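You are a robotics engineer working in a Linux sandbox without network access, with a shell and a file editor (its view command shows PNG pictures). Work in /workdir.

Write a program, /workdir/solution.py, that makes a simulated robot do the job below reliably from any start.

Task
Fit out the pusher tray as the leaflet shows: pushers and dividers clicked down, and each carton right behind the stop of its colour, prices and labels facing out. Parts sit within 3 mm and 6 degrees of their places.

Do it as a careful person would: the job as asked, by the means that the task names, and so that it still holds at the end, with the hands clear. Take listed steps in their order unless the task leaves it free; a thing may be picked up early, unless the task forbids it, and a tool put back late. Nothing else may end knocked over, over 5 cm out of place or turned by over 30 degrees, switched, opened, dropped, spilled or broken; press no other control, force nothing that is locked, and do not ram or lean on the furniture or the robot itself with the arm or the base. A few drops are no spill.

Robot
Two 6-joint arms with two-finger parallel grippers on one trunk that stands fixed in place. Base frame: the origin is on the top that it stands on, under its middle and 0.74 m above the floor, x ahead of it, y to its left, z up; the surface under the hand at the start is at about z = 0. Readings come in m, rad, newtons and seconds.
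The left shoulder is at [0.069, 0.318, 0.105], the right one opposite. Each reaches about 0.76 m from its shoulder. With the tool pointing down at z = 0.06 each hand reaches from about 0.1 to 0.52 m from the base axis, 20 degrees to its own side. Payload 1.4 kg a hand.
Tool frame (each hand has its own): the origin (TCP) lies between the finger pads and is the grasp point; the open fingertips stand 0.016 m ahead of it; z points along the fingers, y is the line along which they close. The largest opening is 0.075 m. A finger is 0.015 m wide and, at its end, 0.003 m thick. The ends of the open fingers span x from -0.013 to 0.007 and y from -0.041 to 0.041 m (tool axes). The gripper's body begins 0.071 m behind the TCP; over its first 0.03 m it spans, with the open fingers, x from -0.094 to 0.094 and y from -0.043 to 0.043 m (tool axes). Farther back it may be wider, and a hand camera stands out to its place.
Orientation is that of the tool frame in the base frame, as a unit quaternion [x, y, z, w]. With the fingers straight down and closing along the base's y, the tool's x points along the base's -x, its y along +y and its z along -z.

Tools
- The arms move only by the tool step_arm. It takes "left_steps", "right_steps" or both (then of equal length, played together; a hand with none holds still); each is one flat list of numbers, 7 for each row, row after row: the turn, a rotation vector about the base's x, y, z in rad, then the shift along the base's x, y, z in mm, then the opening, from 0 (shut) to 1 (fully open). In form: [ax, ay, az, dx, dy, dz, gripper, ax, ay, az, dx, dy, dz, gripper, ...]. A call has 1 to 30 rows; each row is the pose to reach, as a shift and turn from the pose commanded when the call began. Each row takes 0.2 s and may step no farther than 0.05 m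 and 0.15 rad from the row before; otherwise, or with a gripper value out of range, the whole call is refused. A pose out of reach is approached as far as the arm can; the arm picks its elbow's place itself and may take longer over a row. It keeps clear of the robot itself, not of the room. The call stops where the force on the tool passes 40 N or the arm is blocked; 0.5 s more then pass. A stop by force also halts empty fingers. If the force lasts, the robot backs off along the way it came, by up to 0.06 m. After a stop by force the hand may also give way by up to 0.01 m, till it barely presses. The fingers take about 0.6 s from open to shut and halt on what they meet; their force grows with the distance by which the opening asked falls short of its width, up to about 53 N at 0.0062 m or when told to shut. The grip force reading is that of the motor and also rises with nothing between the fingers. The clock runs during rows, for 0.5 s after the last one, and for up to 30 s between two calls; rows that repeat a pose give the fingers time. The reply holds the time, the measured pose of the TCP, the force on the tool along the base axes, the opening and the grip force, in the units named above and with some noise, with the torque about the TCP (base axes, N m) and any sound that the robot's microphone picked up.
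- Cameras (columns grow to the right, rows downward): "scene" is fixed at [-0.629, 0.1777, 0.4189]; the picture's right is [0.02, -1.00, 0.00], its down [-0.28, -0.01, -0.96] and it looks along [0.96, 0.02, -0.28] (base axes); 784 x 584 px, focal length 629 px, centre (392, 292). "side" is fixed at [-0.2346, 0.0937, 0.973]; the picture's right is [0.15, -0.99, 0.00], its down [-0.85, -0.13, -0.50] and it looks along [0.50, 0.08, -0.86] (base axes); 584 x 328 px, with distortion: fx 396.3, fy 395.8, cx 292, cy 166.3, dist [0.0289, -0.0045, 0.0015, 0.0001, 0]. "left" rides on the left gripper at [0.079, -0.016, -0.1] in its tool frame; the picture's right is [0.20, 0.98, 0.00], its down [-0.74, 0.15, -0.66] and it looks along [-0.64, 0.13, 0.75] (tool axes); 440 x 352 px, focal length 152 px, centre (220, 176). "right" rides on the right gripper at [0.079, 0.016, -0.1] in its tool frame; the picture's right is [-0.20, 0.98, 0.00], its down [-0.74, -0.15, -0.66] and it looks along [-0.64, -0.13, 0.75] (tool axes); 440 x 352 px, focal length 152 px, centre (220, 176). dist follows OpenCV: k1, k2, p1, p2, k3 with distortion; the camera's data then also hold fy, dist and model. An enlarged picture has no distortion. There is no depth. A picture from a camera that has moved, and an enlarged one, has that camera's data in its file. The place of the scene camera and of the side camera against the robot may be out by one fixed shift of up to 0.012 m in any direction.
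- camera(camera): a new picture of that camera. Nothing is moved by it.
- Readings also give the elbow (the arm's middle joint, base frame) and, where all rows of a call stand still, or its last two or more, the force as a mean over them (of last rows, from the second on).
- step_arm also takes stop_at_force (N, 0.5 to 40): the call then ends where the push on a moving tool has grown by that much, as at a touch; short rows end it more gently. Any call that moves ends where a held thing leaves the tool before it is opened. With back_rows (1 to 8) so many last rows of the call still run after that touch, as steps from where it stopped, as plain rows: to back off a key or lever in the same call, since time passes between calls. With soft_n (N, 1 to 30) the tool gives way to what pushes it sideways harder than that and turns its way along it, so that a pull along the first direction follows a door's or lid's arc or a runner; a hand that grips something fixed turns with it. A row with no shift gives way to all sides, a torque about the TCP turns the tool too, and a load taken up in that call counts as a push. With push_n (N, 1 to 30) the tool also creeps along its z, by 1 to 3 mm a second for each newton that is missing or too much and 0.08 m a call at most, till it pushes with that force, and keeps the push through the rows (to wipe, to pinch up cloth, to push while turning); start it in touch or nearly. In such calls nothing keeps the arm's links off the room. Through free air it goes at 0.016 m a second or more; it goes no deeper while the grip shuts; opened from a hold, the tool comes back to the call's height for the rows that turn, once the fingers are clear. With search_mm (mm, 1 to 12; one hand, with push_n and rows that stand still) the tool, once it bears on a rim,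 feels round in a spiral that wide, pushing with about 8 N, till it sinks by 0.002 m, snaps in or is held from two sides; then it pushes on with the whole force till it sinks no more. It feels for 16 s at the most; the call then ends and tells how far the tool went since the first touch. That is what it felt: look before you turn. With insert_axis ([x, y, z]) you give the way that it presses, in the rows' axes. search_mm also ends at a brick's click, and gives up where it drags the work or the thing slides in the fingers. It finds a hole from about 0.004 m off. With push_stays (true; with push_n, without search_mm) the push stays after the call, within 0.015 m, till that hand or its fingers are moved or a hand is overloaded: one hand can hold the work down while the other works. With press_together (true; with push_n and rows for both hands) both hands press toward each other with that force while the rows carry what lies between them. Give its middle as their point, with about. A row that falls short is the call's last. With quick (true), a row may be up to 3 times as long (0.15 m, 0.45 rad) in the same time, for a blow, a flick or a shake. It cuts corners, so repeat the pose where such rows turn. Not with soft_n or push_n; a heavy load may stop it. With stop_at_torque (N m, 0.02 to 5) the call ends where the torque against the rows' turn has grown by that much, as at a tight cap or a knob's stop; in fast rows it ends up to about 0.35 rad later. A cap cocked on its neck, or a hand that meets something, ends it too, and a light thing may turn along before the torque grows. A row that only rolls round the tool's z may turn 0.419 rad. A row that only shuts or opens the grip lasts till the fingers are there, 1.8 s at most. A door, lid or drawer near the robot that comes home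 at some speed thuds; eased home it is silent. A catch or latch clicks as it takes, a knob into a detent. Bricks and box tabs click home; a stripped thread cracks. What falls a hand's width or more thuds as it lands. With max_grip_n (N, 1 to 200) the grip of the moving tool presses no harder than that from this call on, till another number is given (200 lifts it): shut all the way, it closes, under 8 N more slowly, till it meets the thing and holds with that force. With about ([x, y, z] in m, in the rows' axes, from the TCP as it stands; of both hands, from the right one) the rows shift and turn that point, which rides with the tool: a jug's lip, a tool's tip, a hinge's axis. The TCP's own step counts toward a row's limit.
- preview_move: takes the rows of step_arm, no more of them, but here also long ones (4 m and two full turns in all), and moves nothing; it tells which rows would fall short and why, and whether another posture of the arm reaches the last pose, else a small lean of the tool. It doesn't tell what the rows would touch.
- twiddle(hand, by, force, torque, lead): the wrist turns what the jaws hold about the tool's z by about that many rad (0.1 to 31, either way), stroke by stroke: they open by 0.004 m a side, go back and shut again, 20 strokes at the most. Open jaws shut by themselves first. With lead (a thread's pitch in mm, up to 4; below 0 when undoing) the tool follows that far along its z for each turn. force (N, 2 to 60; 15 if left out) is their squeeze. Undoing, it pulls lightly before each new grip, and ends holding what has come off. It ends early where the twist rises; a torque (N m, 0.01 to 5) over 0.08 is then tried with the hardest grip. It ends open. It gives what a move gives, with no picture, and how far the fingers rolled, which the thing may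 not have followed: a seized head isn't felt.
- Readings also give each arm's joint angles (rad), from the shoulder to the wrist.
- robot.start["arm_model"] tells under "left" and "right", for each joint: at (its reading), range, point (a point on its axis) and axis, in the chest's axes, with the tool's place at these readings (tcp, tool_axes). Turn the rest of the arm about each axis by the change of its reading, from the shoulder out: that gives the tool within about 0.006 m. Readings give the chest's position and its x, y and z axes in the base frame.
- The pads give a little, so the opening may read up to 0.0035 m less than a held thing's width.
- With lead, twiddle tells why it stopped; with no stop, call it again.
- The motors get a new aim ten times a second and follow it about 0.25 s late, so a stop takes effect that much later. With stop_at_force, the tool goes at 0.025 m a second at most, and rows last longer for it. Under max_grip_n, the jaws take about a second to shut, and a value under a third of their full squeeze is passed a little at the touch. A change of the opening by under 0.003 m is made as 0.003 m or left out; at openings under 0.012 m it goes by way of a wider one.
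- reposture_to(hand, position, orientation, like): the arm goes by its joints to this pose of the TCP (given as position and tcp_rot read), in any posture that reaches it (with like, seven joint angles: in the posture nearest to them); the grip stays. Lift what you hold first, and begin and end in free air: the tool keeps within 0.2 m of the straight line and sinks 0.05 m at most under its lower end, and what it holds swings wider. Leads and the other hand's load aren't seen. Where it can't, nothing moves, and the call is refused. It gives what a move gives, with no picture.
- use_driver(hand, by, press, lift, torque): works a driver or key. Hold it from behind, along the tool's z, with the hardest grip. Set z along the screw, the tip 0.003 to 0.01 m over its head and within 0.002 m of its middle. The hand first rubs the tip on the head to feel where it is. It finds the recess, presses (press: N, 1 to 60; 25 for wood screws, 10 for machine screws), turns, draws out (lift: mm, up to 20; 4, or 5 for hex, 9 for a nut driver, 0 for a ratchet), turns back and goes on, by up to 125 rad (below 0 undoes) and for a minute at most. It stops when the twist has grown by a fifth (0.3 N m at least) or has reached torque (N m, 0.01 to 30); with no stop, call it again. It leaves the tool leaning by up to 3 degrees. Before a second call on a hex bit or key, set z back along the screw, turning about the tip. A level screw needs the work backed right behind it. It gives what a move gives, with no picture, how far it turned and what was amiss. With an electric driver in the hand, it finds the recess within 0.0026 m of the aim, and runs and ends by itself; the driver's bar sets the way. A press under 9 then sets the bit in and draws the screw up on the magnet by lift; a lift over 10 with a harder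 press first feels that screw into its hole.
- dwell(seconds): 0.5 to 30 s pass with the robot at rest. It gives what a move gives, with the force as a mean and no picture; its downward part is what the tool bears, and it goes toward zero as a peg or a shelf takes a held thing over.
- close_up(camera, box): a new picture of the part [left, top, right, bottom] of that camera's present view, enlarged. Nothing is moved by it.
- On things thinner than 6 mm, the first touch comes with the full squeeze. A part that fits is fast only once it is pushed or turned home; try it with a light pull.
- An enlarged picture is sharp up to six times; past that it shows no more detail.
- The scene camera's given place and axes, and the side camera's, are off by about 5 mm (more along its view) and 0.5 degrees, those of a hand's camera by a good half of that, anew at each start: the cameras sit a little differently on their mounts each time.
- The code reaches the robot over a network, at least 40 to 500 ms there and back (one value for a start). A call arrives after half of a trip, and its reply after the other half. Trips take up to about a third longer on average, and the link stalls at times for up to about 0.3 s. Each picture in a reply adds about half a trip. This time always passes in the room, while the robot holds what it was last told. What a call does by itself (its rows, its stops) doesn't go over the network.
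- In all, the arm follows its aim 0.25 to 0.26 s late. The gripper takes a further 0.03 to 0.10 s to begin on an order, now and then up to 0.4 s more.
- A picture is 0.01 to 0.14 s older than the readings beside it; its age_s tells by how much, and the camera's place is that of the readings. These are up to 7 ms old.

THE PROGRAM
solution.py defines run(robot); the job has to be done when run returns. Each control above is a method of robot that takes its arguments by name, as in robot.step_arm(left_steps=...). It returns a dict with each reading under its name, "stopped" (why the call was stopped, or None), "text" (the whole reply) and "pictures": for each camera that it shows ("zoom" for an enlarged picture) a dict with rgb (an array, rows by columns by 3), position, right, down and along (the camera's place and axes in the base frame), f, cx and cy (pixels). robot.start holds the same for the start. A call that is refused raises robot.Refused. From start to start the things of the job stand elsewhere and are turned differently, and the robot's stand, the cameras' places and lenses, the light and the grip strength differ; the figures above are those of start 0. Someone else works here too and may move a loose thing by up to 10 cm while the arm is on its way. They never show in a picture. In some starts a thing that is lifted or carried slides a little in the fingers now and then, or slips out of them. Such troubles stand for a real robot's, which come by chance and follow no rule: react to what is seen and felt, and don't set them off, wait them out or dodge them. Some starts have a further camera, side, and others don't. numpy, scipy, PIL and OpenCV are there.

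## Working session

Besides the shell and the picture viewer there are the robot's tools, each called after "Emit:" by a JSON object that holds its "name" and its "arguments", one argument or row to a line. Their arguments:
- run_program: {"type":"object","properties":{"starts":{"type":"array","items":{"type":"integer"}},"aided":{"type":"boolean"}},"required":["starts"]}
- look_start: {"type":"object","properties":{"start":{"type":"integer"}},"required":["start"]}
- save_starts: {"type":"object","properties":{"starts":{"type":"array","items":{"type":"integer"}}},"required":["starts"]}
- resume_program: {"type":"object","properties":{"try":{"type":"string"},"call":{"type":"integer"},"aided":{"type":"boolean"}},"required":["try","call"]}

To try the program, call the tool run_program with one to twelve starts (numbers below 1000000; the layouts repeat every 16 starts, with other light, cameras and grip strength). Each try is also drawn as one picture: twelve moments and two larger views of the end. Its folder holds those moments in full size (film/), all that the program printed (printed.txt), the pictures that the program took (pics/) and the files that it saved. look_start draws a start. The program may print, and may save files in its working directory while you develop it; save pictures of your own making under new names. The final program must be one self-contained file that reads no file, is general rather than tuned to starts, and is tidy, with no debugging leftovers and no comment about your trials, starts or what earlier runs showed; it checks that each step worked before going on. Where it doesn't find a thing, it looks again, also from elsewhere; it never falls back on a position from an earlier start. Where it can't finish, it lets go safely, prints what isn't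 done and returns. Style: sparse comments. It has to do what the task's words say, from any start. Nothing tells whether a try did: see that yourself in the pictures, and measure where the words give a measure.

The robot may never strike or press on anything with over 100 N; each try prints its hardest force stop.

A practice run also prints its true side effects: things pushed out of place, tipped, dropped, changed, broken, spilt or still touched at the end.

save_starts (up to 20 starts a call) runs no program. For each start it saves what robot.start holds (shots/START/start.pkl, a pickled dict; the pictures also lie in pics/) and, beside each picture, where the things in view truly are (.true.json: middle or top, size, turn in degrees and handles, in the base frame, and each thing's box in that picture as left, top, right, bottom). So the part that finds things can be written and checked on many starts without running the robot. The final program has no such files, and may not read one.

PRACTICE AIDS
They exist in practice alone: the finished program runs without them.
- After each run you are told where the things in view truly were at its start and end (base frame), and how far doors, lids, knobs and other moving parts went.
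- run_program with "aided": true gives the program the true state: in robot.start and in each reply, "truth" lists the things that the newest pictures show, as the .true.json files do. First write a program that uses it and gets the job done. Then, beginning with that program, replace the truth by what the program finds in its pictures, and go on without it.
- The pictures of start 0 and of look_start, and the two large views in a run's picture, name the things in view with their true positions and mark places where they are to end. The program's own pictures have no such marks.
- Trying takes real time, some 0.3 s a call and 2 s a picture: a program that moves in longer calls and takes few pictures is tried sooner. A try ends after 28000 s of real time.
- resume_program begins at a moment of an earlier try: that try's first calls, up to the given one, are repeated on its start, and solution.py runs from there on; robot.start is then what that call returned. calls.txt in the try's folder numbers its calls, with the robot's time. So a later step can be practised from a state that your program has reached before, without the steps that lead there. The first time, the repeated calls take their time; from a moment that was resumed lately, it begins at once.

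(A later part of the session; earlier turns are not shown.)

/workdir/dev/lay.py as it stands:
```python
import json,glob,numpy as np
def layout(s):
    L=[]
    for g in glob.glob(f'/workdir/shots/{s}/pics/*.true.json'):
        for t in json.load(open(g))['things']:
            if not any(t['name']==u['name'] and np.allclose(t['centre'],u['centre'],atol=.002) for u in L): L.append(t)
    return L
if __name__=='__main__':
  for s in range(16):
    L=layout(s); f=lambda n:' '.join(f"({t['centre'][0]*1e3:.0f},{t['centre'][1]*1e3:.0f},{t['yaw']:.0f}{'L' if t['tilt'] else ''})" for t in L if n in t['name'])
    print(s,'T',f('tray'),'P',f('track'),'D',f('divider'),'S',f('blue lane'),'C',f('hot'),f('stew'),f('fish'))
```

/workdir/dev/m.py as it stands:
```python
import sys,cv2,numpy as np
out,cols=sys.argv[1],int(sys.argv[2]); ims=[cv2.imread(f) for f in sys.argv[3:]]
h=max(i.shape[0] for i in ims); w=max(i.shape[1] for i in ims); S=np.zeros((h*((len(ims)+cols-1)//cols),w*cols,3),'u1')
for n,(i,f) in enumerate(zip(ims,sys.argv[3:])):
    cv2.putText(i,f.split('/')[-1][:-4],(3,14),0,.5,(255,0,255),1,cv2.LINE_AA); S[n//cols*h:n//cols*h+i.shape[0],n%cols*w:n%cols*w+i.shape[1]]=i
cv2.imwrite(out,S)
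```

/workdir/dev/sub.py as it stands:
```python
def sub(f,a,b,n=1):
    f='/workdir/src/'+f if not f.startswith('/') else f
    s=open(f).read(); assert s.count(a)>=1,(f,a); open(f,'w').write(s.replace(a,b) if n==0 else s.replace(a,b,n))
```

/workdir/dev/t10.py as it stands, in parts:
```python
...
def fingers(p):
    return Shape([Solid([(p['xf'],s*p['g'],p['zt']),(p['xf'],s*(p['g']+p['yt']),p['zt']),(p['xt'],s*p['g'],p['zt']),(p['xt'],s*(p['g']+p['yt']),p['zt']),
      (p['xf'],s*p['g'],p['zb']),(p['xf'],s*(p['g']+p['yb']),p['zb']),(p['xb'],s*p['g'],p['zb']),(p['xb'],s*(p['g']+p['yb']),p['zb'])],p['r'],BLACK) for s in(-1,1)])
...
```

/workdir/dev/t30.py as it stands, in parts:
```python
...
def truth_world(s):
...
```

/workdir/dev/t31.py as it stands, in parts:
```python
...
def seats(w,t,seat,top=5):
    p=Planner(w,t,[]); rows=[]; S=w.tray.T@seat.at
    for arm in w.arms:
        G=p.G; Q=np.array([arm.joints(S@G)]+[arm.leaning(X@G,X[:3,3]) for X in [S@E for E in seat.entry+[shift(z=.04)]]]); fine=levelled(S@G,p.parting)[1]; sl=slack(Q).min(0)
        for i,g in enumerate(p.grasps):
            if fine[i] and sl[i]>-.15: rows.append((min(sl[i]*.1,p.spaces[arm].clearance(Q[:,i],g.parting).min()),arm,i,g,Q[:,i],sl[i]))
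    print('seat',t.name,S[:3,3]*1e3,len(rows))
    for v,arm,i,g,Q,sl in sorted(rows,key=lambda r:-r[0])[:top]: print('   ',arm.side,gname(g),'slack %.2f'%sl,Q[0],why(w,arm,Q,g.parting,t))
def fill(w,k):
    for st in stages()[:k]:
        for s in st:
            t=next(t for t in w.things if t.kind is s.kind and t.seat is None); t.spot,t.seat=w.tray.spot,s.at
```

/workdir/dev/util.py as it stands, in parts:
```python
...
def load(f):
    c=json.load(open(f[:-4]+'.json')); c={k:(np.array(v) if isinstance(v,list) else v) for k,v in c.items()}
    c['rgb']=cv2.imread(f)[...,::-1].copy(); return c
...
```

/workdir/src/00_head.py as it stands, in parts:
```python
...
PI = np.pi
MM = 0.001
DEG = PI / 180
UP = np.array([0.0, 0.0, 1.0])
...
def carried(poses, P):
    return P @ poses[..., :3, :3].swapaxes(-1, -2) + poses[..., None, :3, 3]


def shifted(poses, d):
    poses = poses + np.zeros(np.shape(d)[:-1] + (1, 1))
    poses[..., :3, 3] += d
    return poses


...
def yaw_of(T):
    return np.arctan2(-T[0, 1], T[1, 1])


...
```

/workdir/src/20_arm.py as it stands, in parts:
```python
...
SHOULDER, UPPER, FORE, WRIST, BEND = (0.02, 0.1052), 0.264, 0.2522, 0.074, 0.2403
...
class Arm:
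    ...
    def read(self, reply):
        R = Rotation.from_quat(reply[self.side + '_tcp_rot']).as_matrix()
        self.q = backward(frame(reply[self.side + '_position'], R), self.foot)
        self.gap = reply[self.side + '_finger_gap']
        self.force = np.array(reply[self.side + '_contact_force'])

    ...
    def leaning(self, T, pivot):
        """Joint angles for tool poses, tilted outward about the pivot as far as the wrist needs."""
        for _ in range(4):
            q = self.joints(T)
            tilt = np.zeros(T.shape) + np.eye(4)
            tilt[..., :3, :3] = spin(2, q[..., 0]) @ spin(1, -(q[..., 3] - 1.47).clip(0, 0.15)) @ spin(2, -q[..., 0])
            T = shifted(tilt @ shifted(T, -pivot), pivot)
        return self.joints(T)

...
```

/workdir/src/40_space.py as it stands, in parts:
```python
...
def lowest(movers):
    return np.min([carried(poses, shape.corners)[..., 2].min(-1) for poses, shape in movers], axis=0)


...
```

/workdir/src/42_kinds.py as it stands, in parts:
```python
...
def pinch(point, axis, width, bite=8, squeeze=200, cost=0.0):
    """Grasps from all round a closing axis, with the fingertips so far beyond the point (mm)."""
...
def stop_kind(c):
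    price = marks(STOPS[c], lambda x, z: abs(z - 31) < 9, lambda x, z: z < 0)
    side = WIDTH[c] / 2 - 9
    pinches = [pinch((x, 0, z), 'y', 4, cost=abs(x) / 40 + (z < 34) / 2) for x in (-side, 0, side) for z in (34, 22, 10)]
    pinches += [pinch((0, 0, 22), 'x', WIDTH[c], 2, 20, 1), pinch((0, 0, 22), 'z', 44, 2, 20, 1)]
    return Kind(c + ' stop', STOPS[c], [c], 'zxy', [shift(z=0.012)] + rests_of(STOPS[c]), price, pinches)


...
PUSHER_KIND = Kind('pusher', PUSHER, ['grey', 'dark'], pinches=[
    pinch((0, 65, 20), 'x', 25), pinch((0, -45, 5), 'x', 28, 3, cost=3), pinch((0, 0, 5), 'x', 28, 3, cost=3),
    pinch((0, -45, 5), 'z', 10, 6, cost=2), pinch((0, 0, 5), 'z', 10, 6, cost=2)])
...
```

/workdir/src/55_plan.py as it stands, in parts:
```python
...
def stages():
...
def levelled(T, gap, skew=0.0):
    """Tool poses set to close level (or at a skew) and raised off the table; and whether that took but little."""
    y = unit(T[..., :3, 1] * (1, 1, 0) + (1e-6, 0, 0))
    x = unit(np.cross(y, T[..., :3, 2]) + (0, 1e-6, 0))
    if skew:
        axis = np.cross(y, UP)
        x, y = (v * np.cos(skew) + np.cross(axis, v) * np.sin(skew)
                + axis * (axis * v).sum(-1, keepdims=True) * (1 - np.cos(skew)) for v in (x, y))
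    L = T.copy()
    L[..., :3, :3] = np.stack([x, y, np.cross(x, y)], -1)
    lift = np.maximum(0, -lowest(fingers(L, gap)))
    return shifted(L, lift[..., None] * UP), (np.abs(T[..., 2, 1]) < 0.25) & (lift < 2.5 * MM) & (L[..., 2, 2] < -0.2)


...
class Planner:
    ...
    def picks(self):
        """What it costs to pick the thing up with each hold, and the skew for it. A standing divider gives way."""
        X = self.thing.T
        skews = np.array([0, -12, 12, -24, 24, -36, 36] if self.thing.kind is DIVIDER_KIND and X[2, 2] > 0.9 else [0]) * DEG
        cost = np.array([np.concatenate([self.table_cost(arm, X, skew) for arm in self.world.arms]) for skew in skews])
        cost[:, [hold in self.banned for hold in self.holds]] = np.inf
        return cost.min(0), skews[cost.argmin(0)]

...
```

```bash
cd /workdir; python3 - <<'E'
import pickle
d=pickle.load(open('shots/10/start.pkl','rb'))['arm_model']
for k in d:
    if k in('left','right'): print(k,[j['range'] for j in (d[k]['joints'] if 'joints' in d[k] else d[k])])
exec(open('dev/sub.py').read())
sub('20_arm.py','-(q[..., 3] - 1.47).clip(0, 0.15))','-excess.clip(0, 0.12))')
sub('20_arm.py','''            tilt = np.zeros(T.shape)''','''            excess = np.maximum(q[..., 3] - 1.47, 0.2 * (BEND + 0.5 - q[..., 2]))
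            tilt = np.zeros(T.shape)''')
sub('55_plan.py','''    lift = np.maximum(0, -lowest(fingers(L, gap)))
    return shifted(L, lift[..., None] * UP), (np.abs(T[..., 2, 1]) < 0.25) & (lift < 2.5 * MM) & (L[..., 2, 2] < -0.2)''',
'''    lift = np.maximum(0, -carried(L, np.array([(-0.011, 0, 0.016), (0.007, 0, 0.016)]))[..., 2].min(-1))
    L = shifted(L, lift[..., None] * UP)
    return L, (np.abs(T[..., 2, 1]) < 0.25) & (lift < 7 * MM) & (L[..., 2, 2] < -0.2) & (lowest(fingers(L, gap)) > -0.5 * MM)''')
sub('42_kinds.py',"pinch((0, 65, 20), 'x', 25), ","pinch((0, 65, 20), 'x', 25), pinch((0, 70, 23), 'x', 25, cost=0.6), ")
sub('42_kinds.py','''    pinches = [pinch((x, 0, z), 'y', 4, cost=abs(x) / 40 + (z < 34) / 2) for x in (-side, 0, side) for z in (34, 22, 10)]
''','''    pinches = [pinch((x, 0, z), 'y', 4, bite, cost=abs(x) / 40 + (z != 34) / 2)
               for x in (-side, 0, side) for z, bite in ((39, 6), (34, 8), (10, 8))]
''')
E
python3 - <<'E'
exec(open('/workdir/dev/t31.py').read())
S=stages()
for s,k in ((5,2),(7,1),(7,2)):
    w=truth_world(s); fill(w,2); print('==',s); picks(w,w.things[6+k],top=4); seats(w,w.things[6+k],S[2][k],4)
w=truth_world(15); fill(w,2)
for i in (1,2): seats(w,w.things[6+i],S[2][i],4)
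E
```

```text
== 5
blue stop [195. 521.  12.] 115
    left [-0,0,42 w4 z(0.0,0.0,-1.0) x(1.0,0.0,0.0)] slack 0.22 [ 1.13  0.11  1.99  1.04  1.57 -0.72] f1-stop holder 14 f2-stop holder 14
    left [21,0,42 w4 z(0.0,0.0,-1.0) x(1.0,0.0,0.0)] slack 0.22 [ 1.08  0.05  2.06  1.03  1.57 -0.77] f1-stop holder 14 f2-stop holder 14
    left [2,0,42 w4 z(-0.3,0.0,-1.0) x(1.0,0.0,-0.3)] slack 0.38 [ 1.01 -0.07  2.16  0.87  1.38 -0.82] f2-stop holder 12 f1-stop holder 12
    left [23,0,42 w4 z(-0.3,0.0,-1.0) x(1.0,0.0,-0.3)] slack 0.36 [ 0.95 -0.12  2.21  0.89  1.37 -0.88] f2-stop holder 12 f1-stop holder 12
seat blue stop [149.09 208.69  12.3 ] 150
    left [-2,0,42 w4 z(0.3,0.0,-1.0) x(-1.0,0.0,-0.3)] slack 0.28 [-0.78 -0.64  2.52  1.1   1.78  0.89] cam-self 6 f1-green carton 7
    left [-21,0,42 w4 z(0.0,0.0,-1.0) x(-1.0,0.0,-0.0)] slack 0.21 [-0.92 -0.5   2.48  1.16  1.57  0.77] f2-divider 5 f1-green carton 5
    left [-0,0,42 w4 z(0.0,0.0,-1.0) x(-1.0,0.0,-0.0)] slack 0.24 [-1.02 -0.42  2.44  1.12  1.57  0.68] f2-divider 2 f1-green carton 4
    right [4,0,41 w4 z(-0.5,0.0,-0.9) x(0.9,0.0,-0.5)] slack 0.30 [ 1.39  0.65  1.28  0.68  1.54 -0.05] palm-green carton 2 f2-green carton 9
== 7
green stop [217. 442.  12.] 111
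    left [-17,0,42 w4 z(0.0,0.0,-1.0) x(1.0,0.0,0.0)] slack 0.22 [ 0.86  0.01  2.1   1.03  1.57 -0.46] f1-stop holder 14 f2-stop holder 14
    left [-0,0,42 w4 z(0.0,0.0,-1.0) x(1.0,0.0,0.0)] slack 0.22 [ 0.83 -0.04  2.16  1.03  1.57 -0.49] f1-stop holder 14 f2-stop holder 14
    left [17,0,42 w4 z(0.0,0.0,-1.0) x(1.0,0.0,0.0)] slack 0.21 [ 0.8  -0.1   2.21  1.03  1.57 -0.53] f1-stop holder 14 f2-stop holder 14
    left [-15,0,42 w4 z(-0.3,0.0,-1.0) x(1.0,0.0,-0.3)] slack 0.40 [ 0.77 -0.21  2.29  0.85  1.43 -0.54] f1-stop holder 12 f2-stop holder 12
seat green stop [255.84 116.53  12.3 ] 184
    left [-4,0,41 w4 z(0.5,0.0,-0.9) x(-0.9,0.0,-0.5)] slack 0.63 [-0.6  -0.16  2.28  0.74  2.01  0.96] f2-divider 7 f1-tray 10
    right [4,0,41 w4 z(-0.5,0.0,-0.9) x(0.9,0.0,-0.5)] slack 0.46 [ 1.09  0.45  1.59  0.62  1.36 -0.38] f1-divider 7 f2-tray 10
    left [-2,0,42 w4 z(0.3,0.0,-1.0) x(-1.0,0.0,-0.3)] slack 0.49 [-0.75 -0.03  2.12  0.88  1.77  0.86] f2-divider 7 f1-tray 11
    right [2,0,42 w4 z(-0.3,0.0,-1.0) x(1.0,0.0,-0.3)] slack 0.23 [ 1.13  0.69  1.16  1.04  1.47 -0.38] f1-divider 7 f1-tray 11
== 7
blue stop [198. 366.  12.] 129
    left [-0,0,42 w4 z(0.0,0.0,-1.0) x(1.0,0.0,0.0)] slack 0.16 [ 0.63 -0.31  2.37  1.08  1.57 -0.7 ] f1-stop holder 14 f2-stop holder 14
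    left [21,0,42 w4 z(0.0,0.0,-1.0) x(1.0,0.0,0.0)] slack 0.14 [ 0.55 -0.38  2.41  1.11  1.57 -0.77] f1-stop holder 14 f2-stop holder 14
    left [2,0,42 w4 z(-0.3,0.0,-1.0) x(1.0,0.0,-0.3)] slack 0.23 [ 0.43 -0.52  2.47  1.02  1.37 -0.88] f1-stop holder 12 f2-stop holder 12
    left [23,0,42 w4 z(-0.3,0.0,-1.0) x(1.0,0.0,-0.3)] slack 0.19 [ 0.31 -0.57  2.49  1.07  1.35 -1.  ] f1-stop holder 12 f2-stop holder 12
seat blue stop [252.47  52.31  12.3 ] 170
    left [-4,0,41 w4 z(0.5,0.0,-0.9) x(-0.9,0.0,-0.5)] slack 0.74 [-0.79 -0.03  2.17  0.63  1.95  0.76] f2-divider 10 f1-tray 10
    right [4,0,41 w4 z(-0.5,0.0,-0.9) x(0.9,0.0,-0.5)] slack 0.61 [ 1.01  0.25  1.87  0.56  1.33 -0.45] f1-divider 10 f2-tray 10
    left [-2,0,42 w4 z(0.3,0.0,-1.0) x(-1.0,0.0,-0.3)] slack 0.52 [-0.9   0.13  1.96  0.86  1.74  0.7 ] f2-divider 8 f1-tray 11
    right [2,0,42 w4 z(-0.3,0.0,-1.0) x(1.0,0.0,-0.3)] slack 0.44 [ 1.07  0.45  1.55  0.91  1.46 -0.44] f1-divider 8 f1-tray 11
seat green stop [139.84 319.53  12.3 ] 120
    left [-4,0,41 w4 z(0.5,0.0,-0.9) x(0.9,0.0,0.5)] slack 0.06 [ 1.03 -0.14  2.47  1.28  1.81 -0.43] f1-divider -1 f1-divider -1
    left [-4,0,29 w4 z(0.5,0.0,-0.9) x(0.9,0.0,0.5)] slack 0.12 [ 1.03 -0.11  2.5   1.22  1.81 -0.43] f1-divider -1 f1-divider -1
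    left [-19,0,42 w4 z(0.3,0.0,-1.0) x(1.0,0.0,0.3)] slack 0.11 [ 0.97 -0.36  2.48  1.25  1.71 -0.53] f1-divider -1 f2-self 1
    left [-19,0,30 w4 z(0.3,0.0,-1.0) x(1.0,0.0,0.3)] slack 0.16 [ 0.97 -0.34  2.52  1.19  1.71 -0.53] f1-divider -1 f1-divider -1
seat blue stop [136.47 255.31  12.3 ] 126
    right [6,0,40 w4 z(-0.7,0.0,-0.7) x(0.7,0.0,-0.7)] slack 0.40 [ 1.42  0.62  1.46  0.28  1.5  -0.07] cam-blue carton 0 f1-divider 3
    right [25,0,41 w4 z(-0.5,0.0,-0.9) x(0.9,0.0,-0.5)] slack 0.20 [ 1.42  0.76  1.1   0.76  1.52 -0.08] palm-otherarm 0 f1-divider 0
    right [27,0,40 w4 z(-0.7,0.0,-0.7) x(0.7,0.0,-0.7)] slack 0.47 [ 1.41  0.54  1.59  0.23  1.5  -0.07] f1-divider -1 palm-green carton 1
    right [25,0,29 w4 z(-0.5,0.0,-0.9) x(0.9,0.0,-0.5)] slack 0.22 [ 1.42  0.77  1.14  0.71  1.52 -0.08] f1-divider -1 palm-otherarm 0Traceback (most recent call last):
  File "<stdin>", line 4, in <module>
TypeError: string indices must be integers, not 'str'
```

```bash
cd /workdir; python3 - <<'E'
import pickle
d=pickle.load(open('shots/10/start.pkl','rb'))['arm_model']['left']
print({k:([j['range'] for j in v] if isinstance(v,list) and isinstance(v[0],dict) else '') for k,v in d.items()})
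exec(open('dev/sub.py').read())
sub('20_arm.py','-(q[..., 3] - 1.47).clip(0, 0.15))','-excess.clip(0, 0.12))')
sub('20_arm.py','''            tilt = np.zeros(T.shape)''','''            excess = np.maximum(q[..., 3] - 1.47, 0.2 * (BEND + 0.5 - q[..., 2]))
            tilt = np.zeros(T.shape)''')
sub('55_plan.py','''    lift = np.maximum(0, -lowest(fingers(L, gap)))
    return shifted(L, lift[..., None] * UP), (np.abs(T[..., 2, 1]) < 0.25) & (lift < 2.5 * MM) & (L[..., 2, 2] < -0.2)''',
'''    lift = np.maximum(0, -carried(L, np.array([(-0.011, 0, 0.016), (0.007, 0, 0.016)]))[..., 2].min(-1))
    L = shifted(L, lift[..., None] * UP)
    return L, (np.abs(T[..., 2, 1]) < 0.25) & (lift < 7 * MM) & (L[..., 2, 2] < -0.2) & (lowest(fingers(L, gap)) > -0.5 * MM)''')
sub('42_kinds.py',"pinch((0, 65, 20), 'x', 25), ","pinch((0, 65, 20), 'x', 25), pinch((0, 70, 23), 'x', 25, cost=0.6), ")
sub('42_kinds.py','''    pinches = [pinch((x, 0, z), 'y', 4, cost=abs(x) / 40 + (z < 34) / 2) for x in (-side, 0, side) for z in (34, 22, 10)]
''','''    pinches = [pinch((x, 0, z), 'y', 4, bite, cost=abs(x) / 40 + (z != 34) / 2)
               for x in (-side, 0, side) for z, bite in ((39, 6), (34, 8), (10, 8))]
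''')
E
python3 - <<'E'
exec(open('/workdir/dev/t31.py').read())
S=stages()
w=truth_world(15); fill(w,2)
for i in (1,2): seats(w,w.things[6+i],S[2][i],4)
E
```

```text
{'at': '', 'range': '', 'point': '', 'axis': '', 'slides': '', 'tcp': '', 'tool_axes': ''}
seat green stop [139.84 319.53  12.3 ] 116
    left [-20,0,49 w4 z(0.3,0.0,-1.0) x(1.0,0.0,0.3)] slack 0.08 [ 0.97 -0.37  2.46  1.28  1.71 -0.53] f1-divider -1 f2-self 2
    left [-4,0,41 w4 z(0.5,0.0,-0.9) x(0.9,0.0,0.5)] slack 0.06 [ 1.03 -0.14  2.47  1.28  1.81 -0.43] f1-divider -1 f1-divider -1
    left [-19,0,42 w4 z(0.3,0.0,-1.0) x(1.0,0.0,0.3)] slack 0.11 [ 0.97 -0.36  2.48  1.25  1.71 -0.53] f1-divider -1 f2-self 1
    left [-5,0,48 w4 z(0.5,0.0,-0.9) x(0.9,0.0,0.5)] slack 0.04 [ 1.04 -0.15  2.45  1.31  1.81 -0.43] f1-divider -1 f1-divider -0
seat blue stop [136.47 255.31  12.3 ] 124
    right [7,0,46 w4 z(-0.7,0.0,-0.7) x(0.7,0.0,-0.7)] slack 0.40 [ 1.42  0.61  1.45  0.3   1.5  -0.07] cam-blue carton 1 palm-otherarm 5
    right [6,0,40 w4 z(-0.7,0.0,-0.7) x(0.7,0.0,-0.7)] slack 0.40 [ 1.42  0.62  1.46  0.28  1.5  -0.07] cam-blue carton 0 f1-divider 3
    right [25,0,41 w4 z(-0.5,0.0,-0.9) x(0.9,0.0,-0.5)] slack 0.20 [ 1.42  0.76  1.1   0.76  1.52 -0.08] palm-otherarm 0 f1-divider 0
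    right [26,0,48 w4 z(-0.5,0.0,-0.9) x(0.9,0.0,-0.5)] slack 0.18 [ 1.42  0.75  1.09  0.78  1.52 -0.08] f1-divider -0 palm-otherarm 1
```

```bash
cd /workdir; python3 - <<'E'
import pickle
d=pickle.load(open('shots/10/start.pkl','rb'))['arm_model']['left']
print(d['range'],d['slides'])
E
ls runs/013_start13/pics runs/012_start13/pics | grep png | tr '\n' ' '; ls runs/013_start13/film
```

```text
[[-2.58309, 3.01942], [-1.53589, 2.05949], [0.0, 0.0], [0.03491, 3.05433], [-1.53589, 1.53589], [0.03491, 3.10669], [-2.05949, 2.05949]] [False, False, False, False, False, False, False]
070_left.png 071_zoom.png 072_zoom.png 077_left.png 078_zoom.png 079_zoom.png 083_side.png 085_side.png 088_side.png 093_side.png 101_side.png 103_side.png 105_side.png 108_side.png 110_side.png 112_side.png 115_side.png 121_left.png 122_zoom.png 120_left.png 121_zoom.png 133_left.png 139_left.png 140_zoom.png 141_zoom.png 143_left.png 145_zoom.png 146_zoom.png 149_side.png 152_side.png 154_side.png 156_side.png 158_side.png 161_side.png 166_side.png 171_left.png 172_zoom.png 183_left.png 189_left.png 190_zoom.png 192_left.png 193_zoom.png 197_side.png 199_side.png 201_side.png 203_side.png 205_side.png 211_side.png 00_0s.png
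01_26s.png
02_53s.png
03_71s.png
04_88s.png
05_114s.png
06_143s.png
07_184s.png
08_220s.png
09_265s.png
10_338s.png
11_380s.png
```

Emit:
{"name": "look_start", "arguments": {
  "start": 15
}}

```text
clock: 0.0
left_position: [0.4, 0.292, 0.1162]
left_tcp_rot: [-0.004, 1.0, -0.011, 0.002]
left_contact_force: [-0.1, 0.0, -0.5]
left_wrist_torque: [-0.01, -0.04, 0.03]
left_finger_gap: 0.075
left_grasp_force: 0.0
left_joint angles: [0.01, 0.433, 0.0, 1.33, 1.374, 1.55, 0.017]
left_elbow: [0.191, 0.2991, 0.3449]
right_position: [0.4, -0.2929, 0.123]
right_tcp_rot: [0.003, 1.0, 0.008, -0.003]
right_contact_force: [-0.1, 0.5, 1.4]
right_wrist_torque: [0.03, 0.01, 0.01]
right_finger_gap: 0.075
right_grasp_force: 0.0
right_joint angles: [0.01, 0.445, 0.0, 1.288, 1.412, 1.555, 0.016]
right_elbow: [0.1939, -0.299, 0.343]
chest position: [0.0002, 0.0, 0.1051]
chest axes: [[1.0, 0.0, 0.0], [0.0, 1.0, 0.0], [0.0, 0.0, 1.0]]
pictures: runs/017_start15/pics/000_scene.png, runs/017_start15/pics/000_right.png, runs/017_start15/pics/000_left.png, runs/017_start15/pics/000_side.png
```

View /workdir/runs/017_start15/pics/000_side.png

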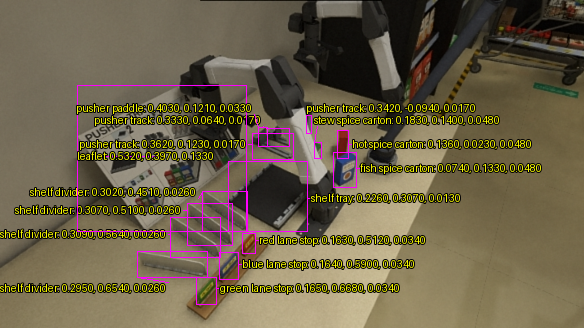

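```bash
cd /workdir; python3 dev/m.py /tmp/o.png 3 runs/013_start13/pics/{189_left,190_zoom,193_zoom,139_left,140_zoom,141_zoom}.png
```

```text
(no output)
```

View /tmp/o.png

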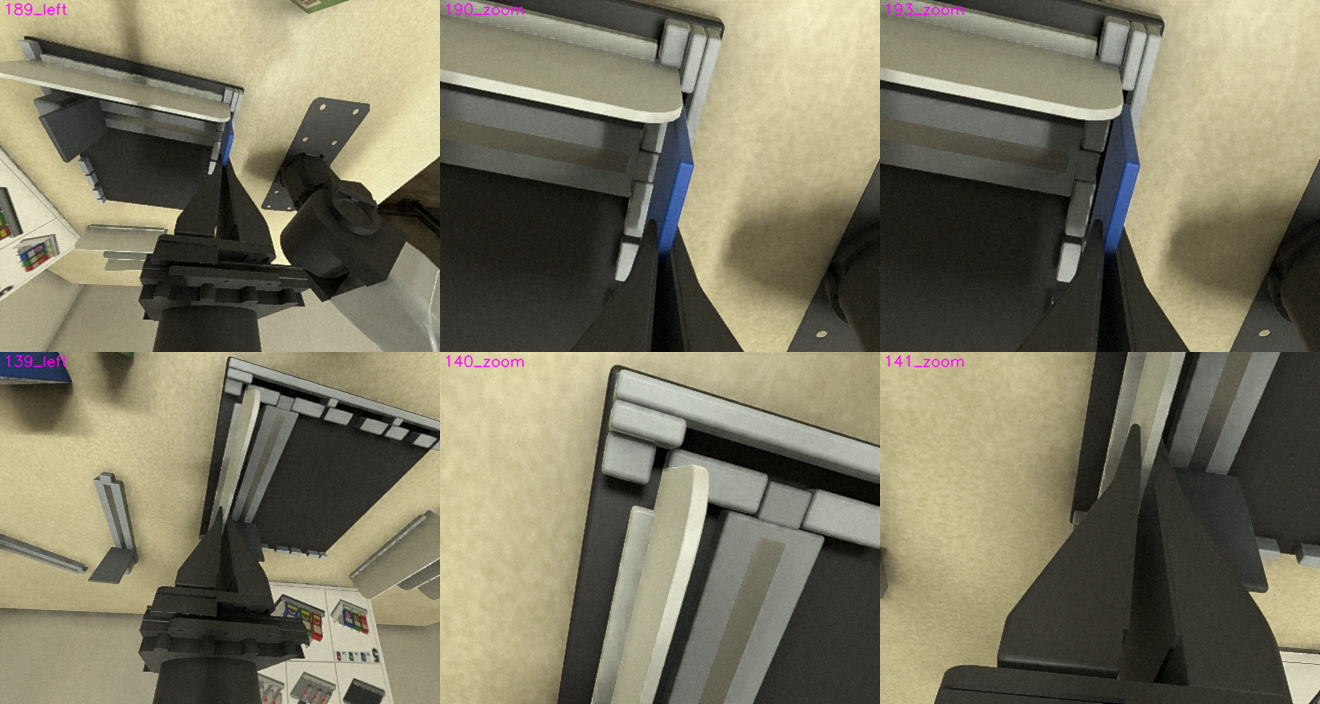

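```bash
cd /workdir; python3 - <<'E'
exec(open('/workdir/dev/env.py').read())
P=pickle.load(open('/workdir/dev/leaflets.pkl','rb'))
for s in range(16):
    for t in layout(s):
        if 'leaf' in t['name']: print(s,{k:v for k,v in t.items() if k!='box'},P[s][:2,3],yaw_of(P[s])/DEG)
E
```

```text
15 {'name': 'leaflet', 'centre': [0.532, 0.397, 0.133], 'size': [0.42, 0.193, 0.265], 'yaw': -94.0, 'tilt': 0, 'foot_top_z': [0.0, 0.265]} [0.51 0.4 ] -93.58015692591997
```

```bash
cd /workdir; python3 - <<'E'
import pickle
d=pickle.load(open('shots/10/start.pkl','rb'))['arm_model']['right']
print(d['range'])
exec(open('/workdir/dev/t31.py').read())
S=stages()
w=truth_world(15); fill(w,2); rp=w.rest_posture; w.things[5].spot=None; w.things[4].spot=None
for q in ((2.9,0,1.6,1.4,PI/2,0),(1.6,0,1.6,1.4,PI/2,0)):
  w.rest_posture=lambda a: np.array(q) if a.side=='left' else rp(a)
  for i in (1,2): seats(w,w.things[6+i],S[2][i],3)
E
```

```text
[[-2.58309, 3.01942], [-1.53589, 2.05949], [0.0, 0.0], [0.03491, 3.05433], [-1.53589, 1.53589], [0.03491, 3.10669], [-2.05949, 2.05949]]
seat green stop [139.84 319.53  12.3 ] 116
    right [7,0,46 w4 z(-0.7,0.0,-0.7) x(0.7,0.0,-0.7)] slack 0.11 [ 1.43  0.9   0.95  0.51  1.51 -0.06] f1-divider 4 f2-foot 11
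    right [6,0,40 w4 z(-0.7,0.0,-0.7) x(0.7,0.0,-0.7)] slack 0.12 [ 1.43  0.91  0.95  0.49  1.51 -0.06] f1-divider 2 f2-foot 9
    right [-8,0,44 w4 z(-0.9,0.0,-0.5) x(0.5,0.0,-0.9)] slack 0.35 [ 1.43  0.79  1.33 -0.02  1.49 -0.05] cam-divider 1 f1-divider 1
seat blue stop [136.47 255.31  12.3 ] 124
    right [5,0,48 w4 z(-0.5,0.0,-0.9) x(0.9,0.0,-0.5)] slack 0.10 [ 1.43  0.87  0.88  0.87  1.52 -0.08] f1-divider 12 f2-divider 16
    right [4,0,41 w4 z(-0.5,0.0,-0.9) x(0.9,0.0,-0.5)] slack 0.10 [ 1.43  0.88  0.9   0.85  1.52 -0.08] f1-divider 10 f2-tray 10
    right [7,0,46 w4 z(-0.7,0.0,-0.7) x(0.7,0.0,-0.7)] slack 0.40 [ 1.42  0.61  1.45  0.3   1.5  -0.07] f1-divider 5 f2-divider 14
seat green stop [139.84 319.53  12.3 ] 116
    left [-20,0,49 w4 z(0.3,0.0,-1.0) x(1.0,0.0,0.3)] slack 0.08 [ 0.97 -0.37  2.46  1.28  1.71 -0.53] f1-divider -1 f2-self 2
    left [-4,0,41 w4 z(0.5,0.0,-0.9) x(0.9,0.0,0.5)] slack 0.06 [ 1.03 -0.14  2.47  1.28  1.81 -0.43] f1-divider -1 f1-divider -1
    left [-19,0,42 w4 z(0.3,0.0,-1.0) x(1.0,0.0,0.3)] slack 0.11 [ 0.97 -0.36  2.48  1.25  1.71 -0.53] f1-divider -1 f2-self 1
seat blue stop [136.47 255.31  12.3 ] 124
    right [7,0,46 w4 z(-0.7,0.0,-0.7) x(0.7,0.0,-0.7)] slack 0.40 [ 1.42  0.61  1.45  0.3   1.5  -0.07] f1-divider 5 f2-otherarm 8
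    right [6,0,40 w4 z(-0.7,0.0,-0.7) x(0.7,0.0,-0.7)] slack 0.40 [ 1.42  0.62  1.46  0.28  1.5  -0.07] f1-divider 3 f2-otherarm 8
    right [-12,0,44 w4 z(-0.9,0.0,-0.5) x(0.5,0.0,-0.9)] slack 0.54 [ 1.41  0.57  1.71 -0.18  1.48 -0.05] f1-divider 1 f1-divider 8
```

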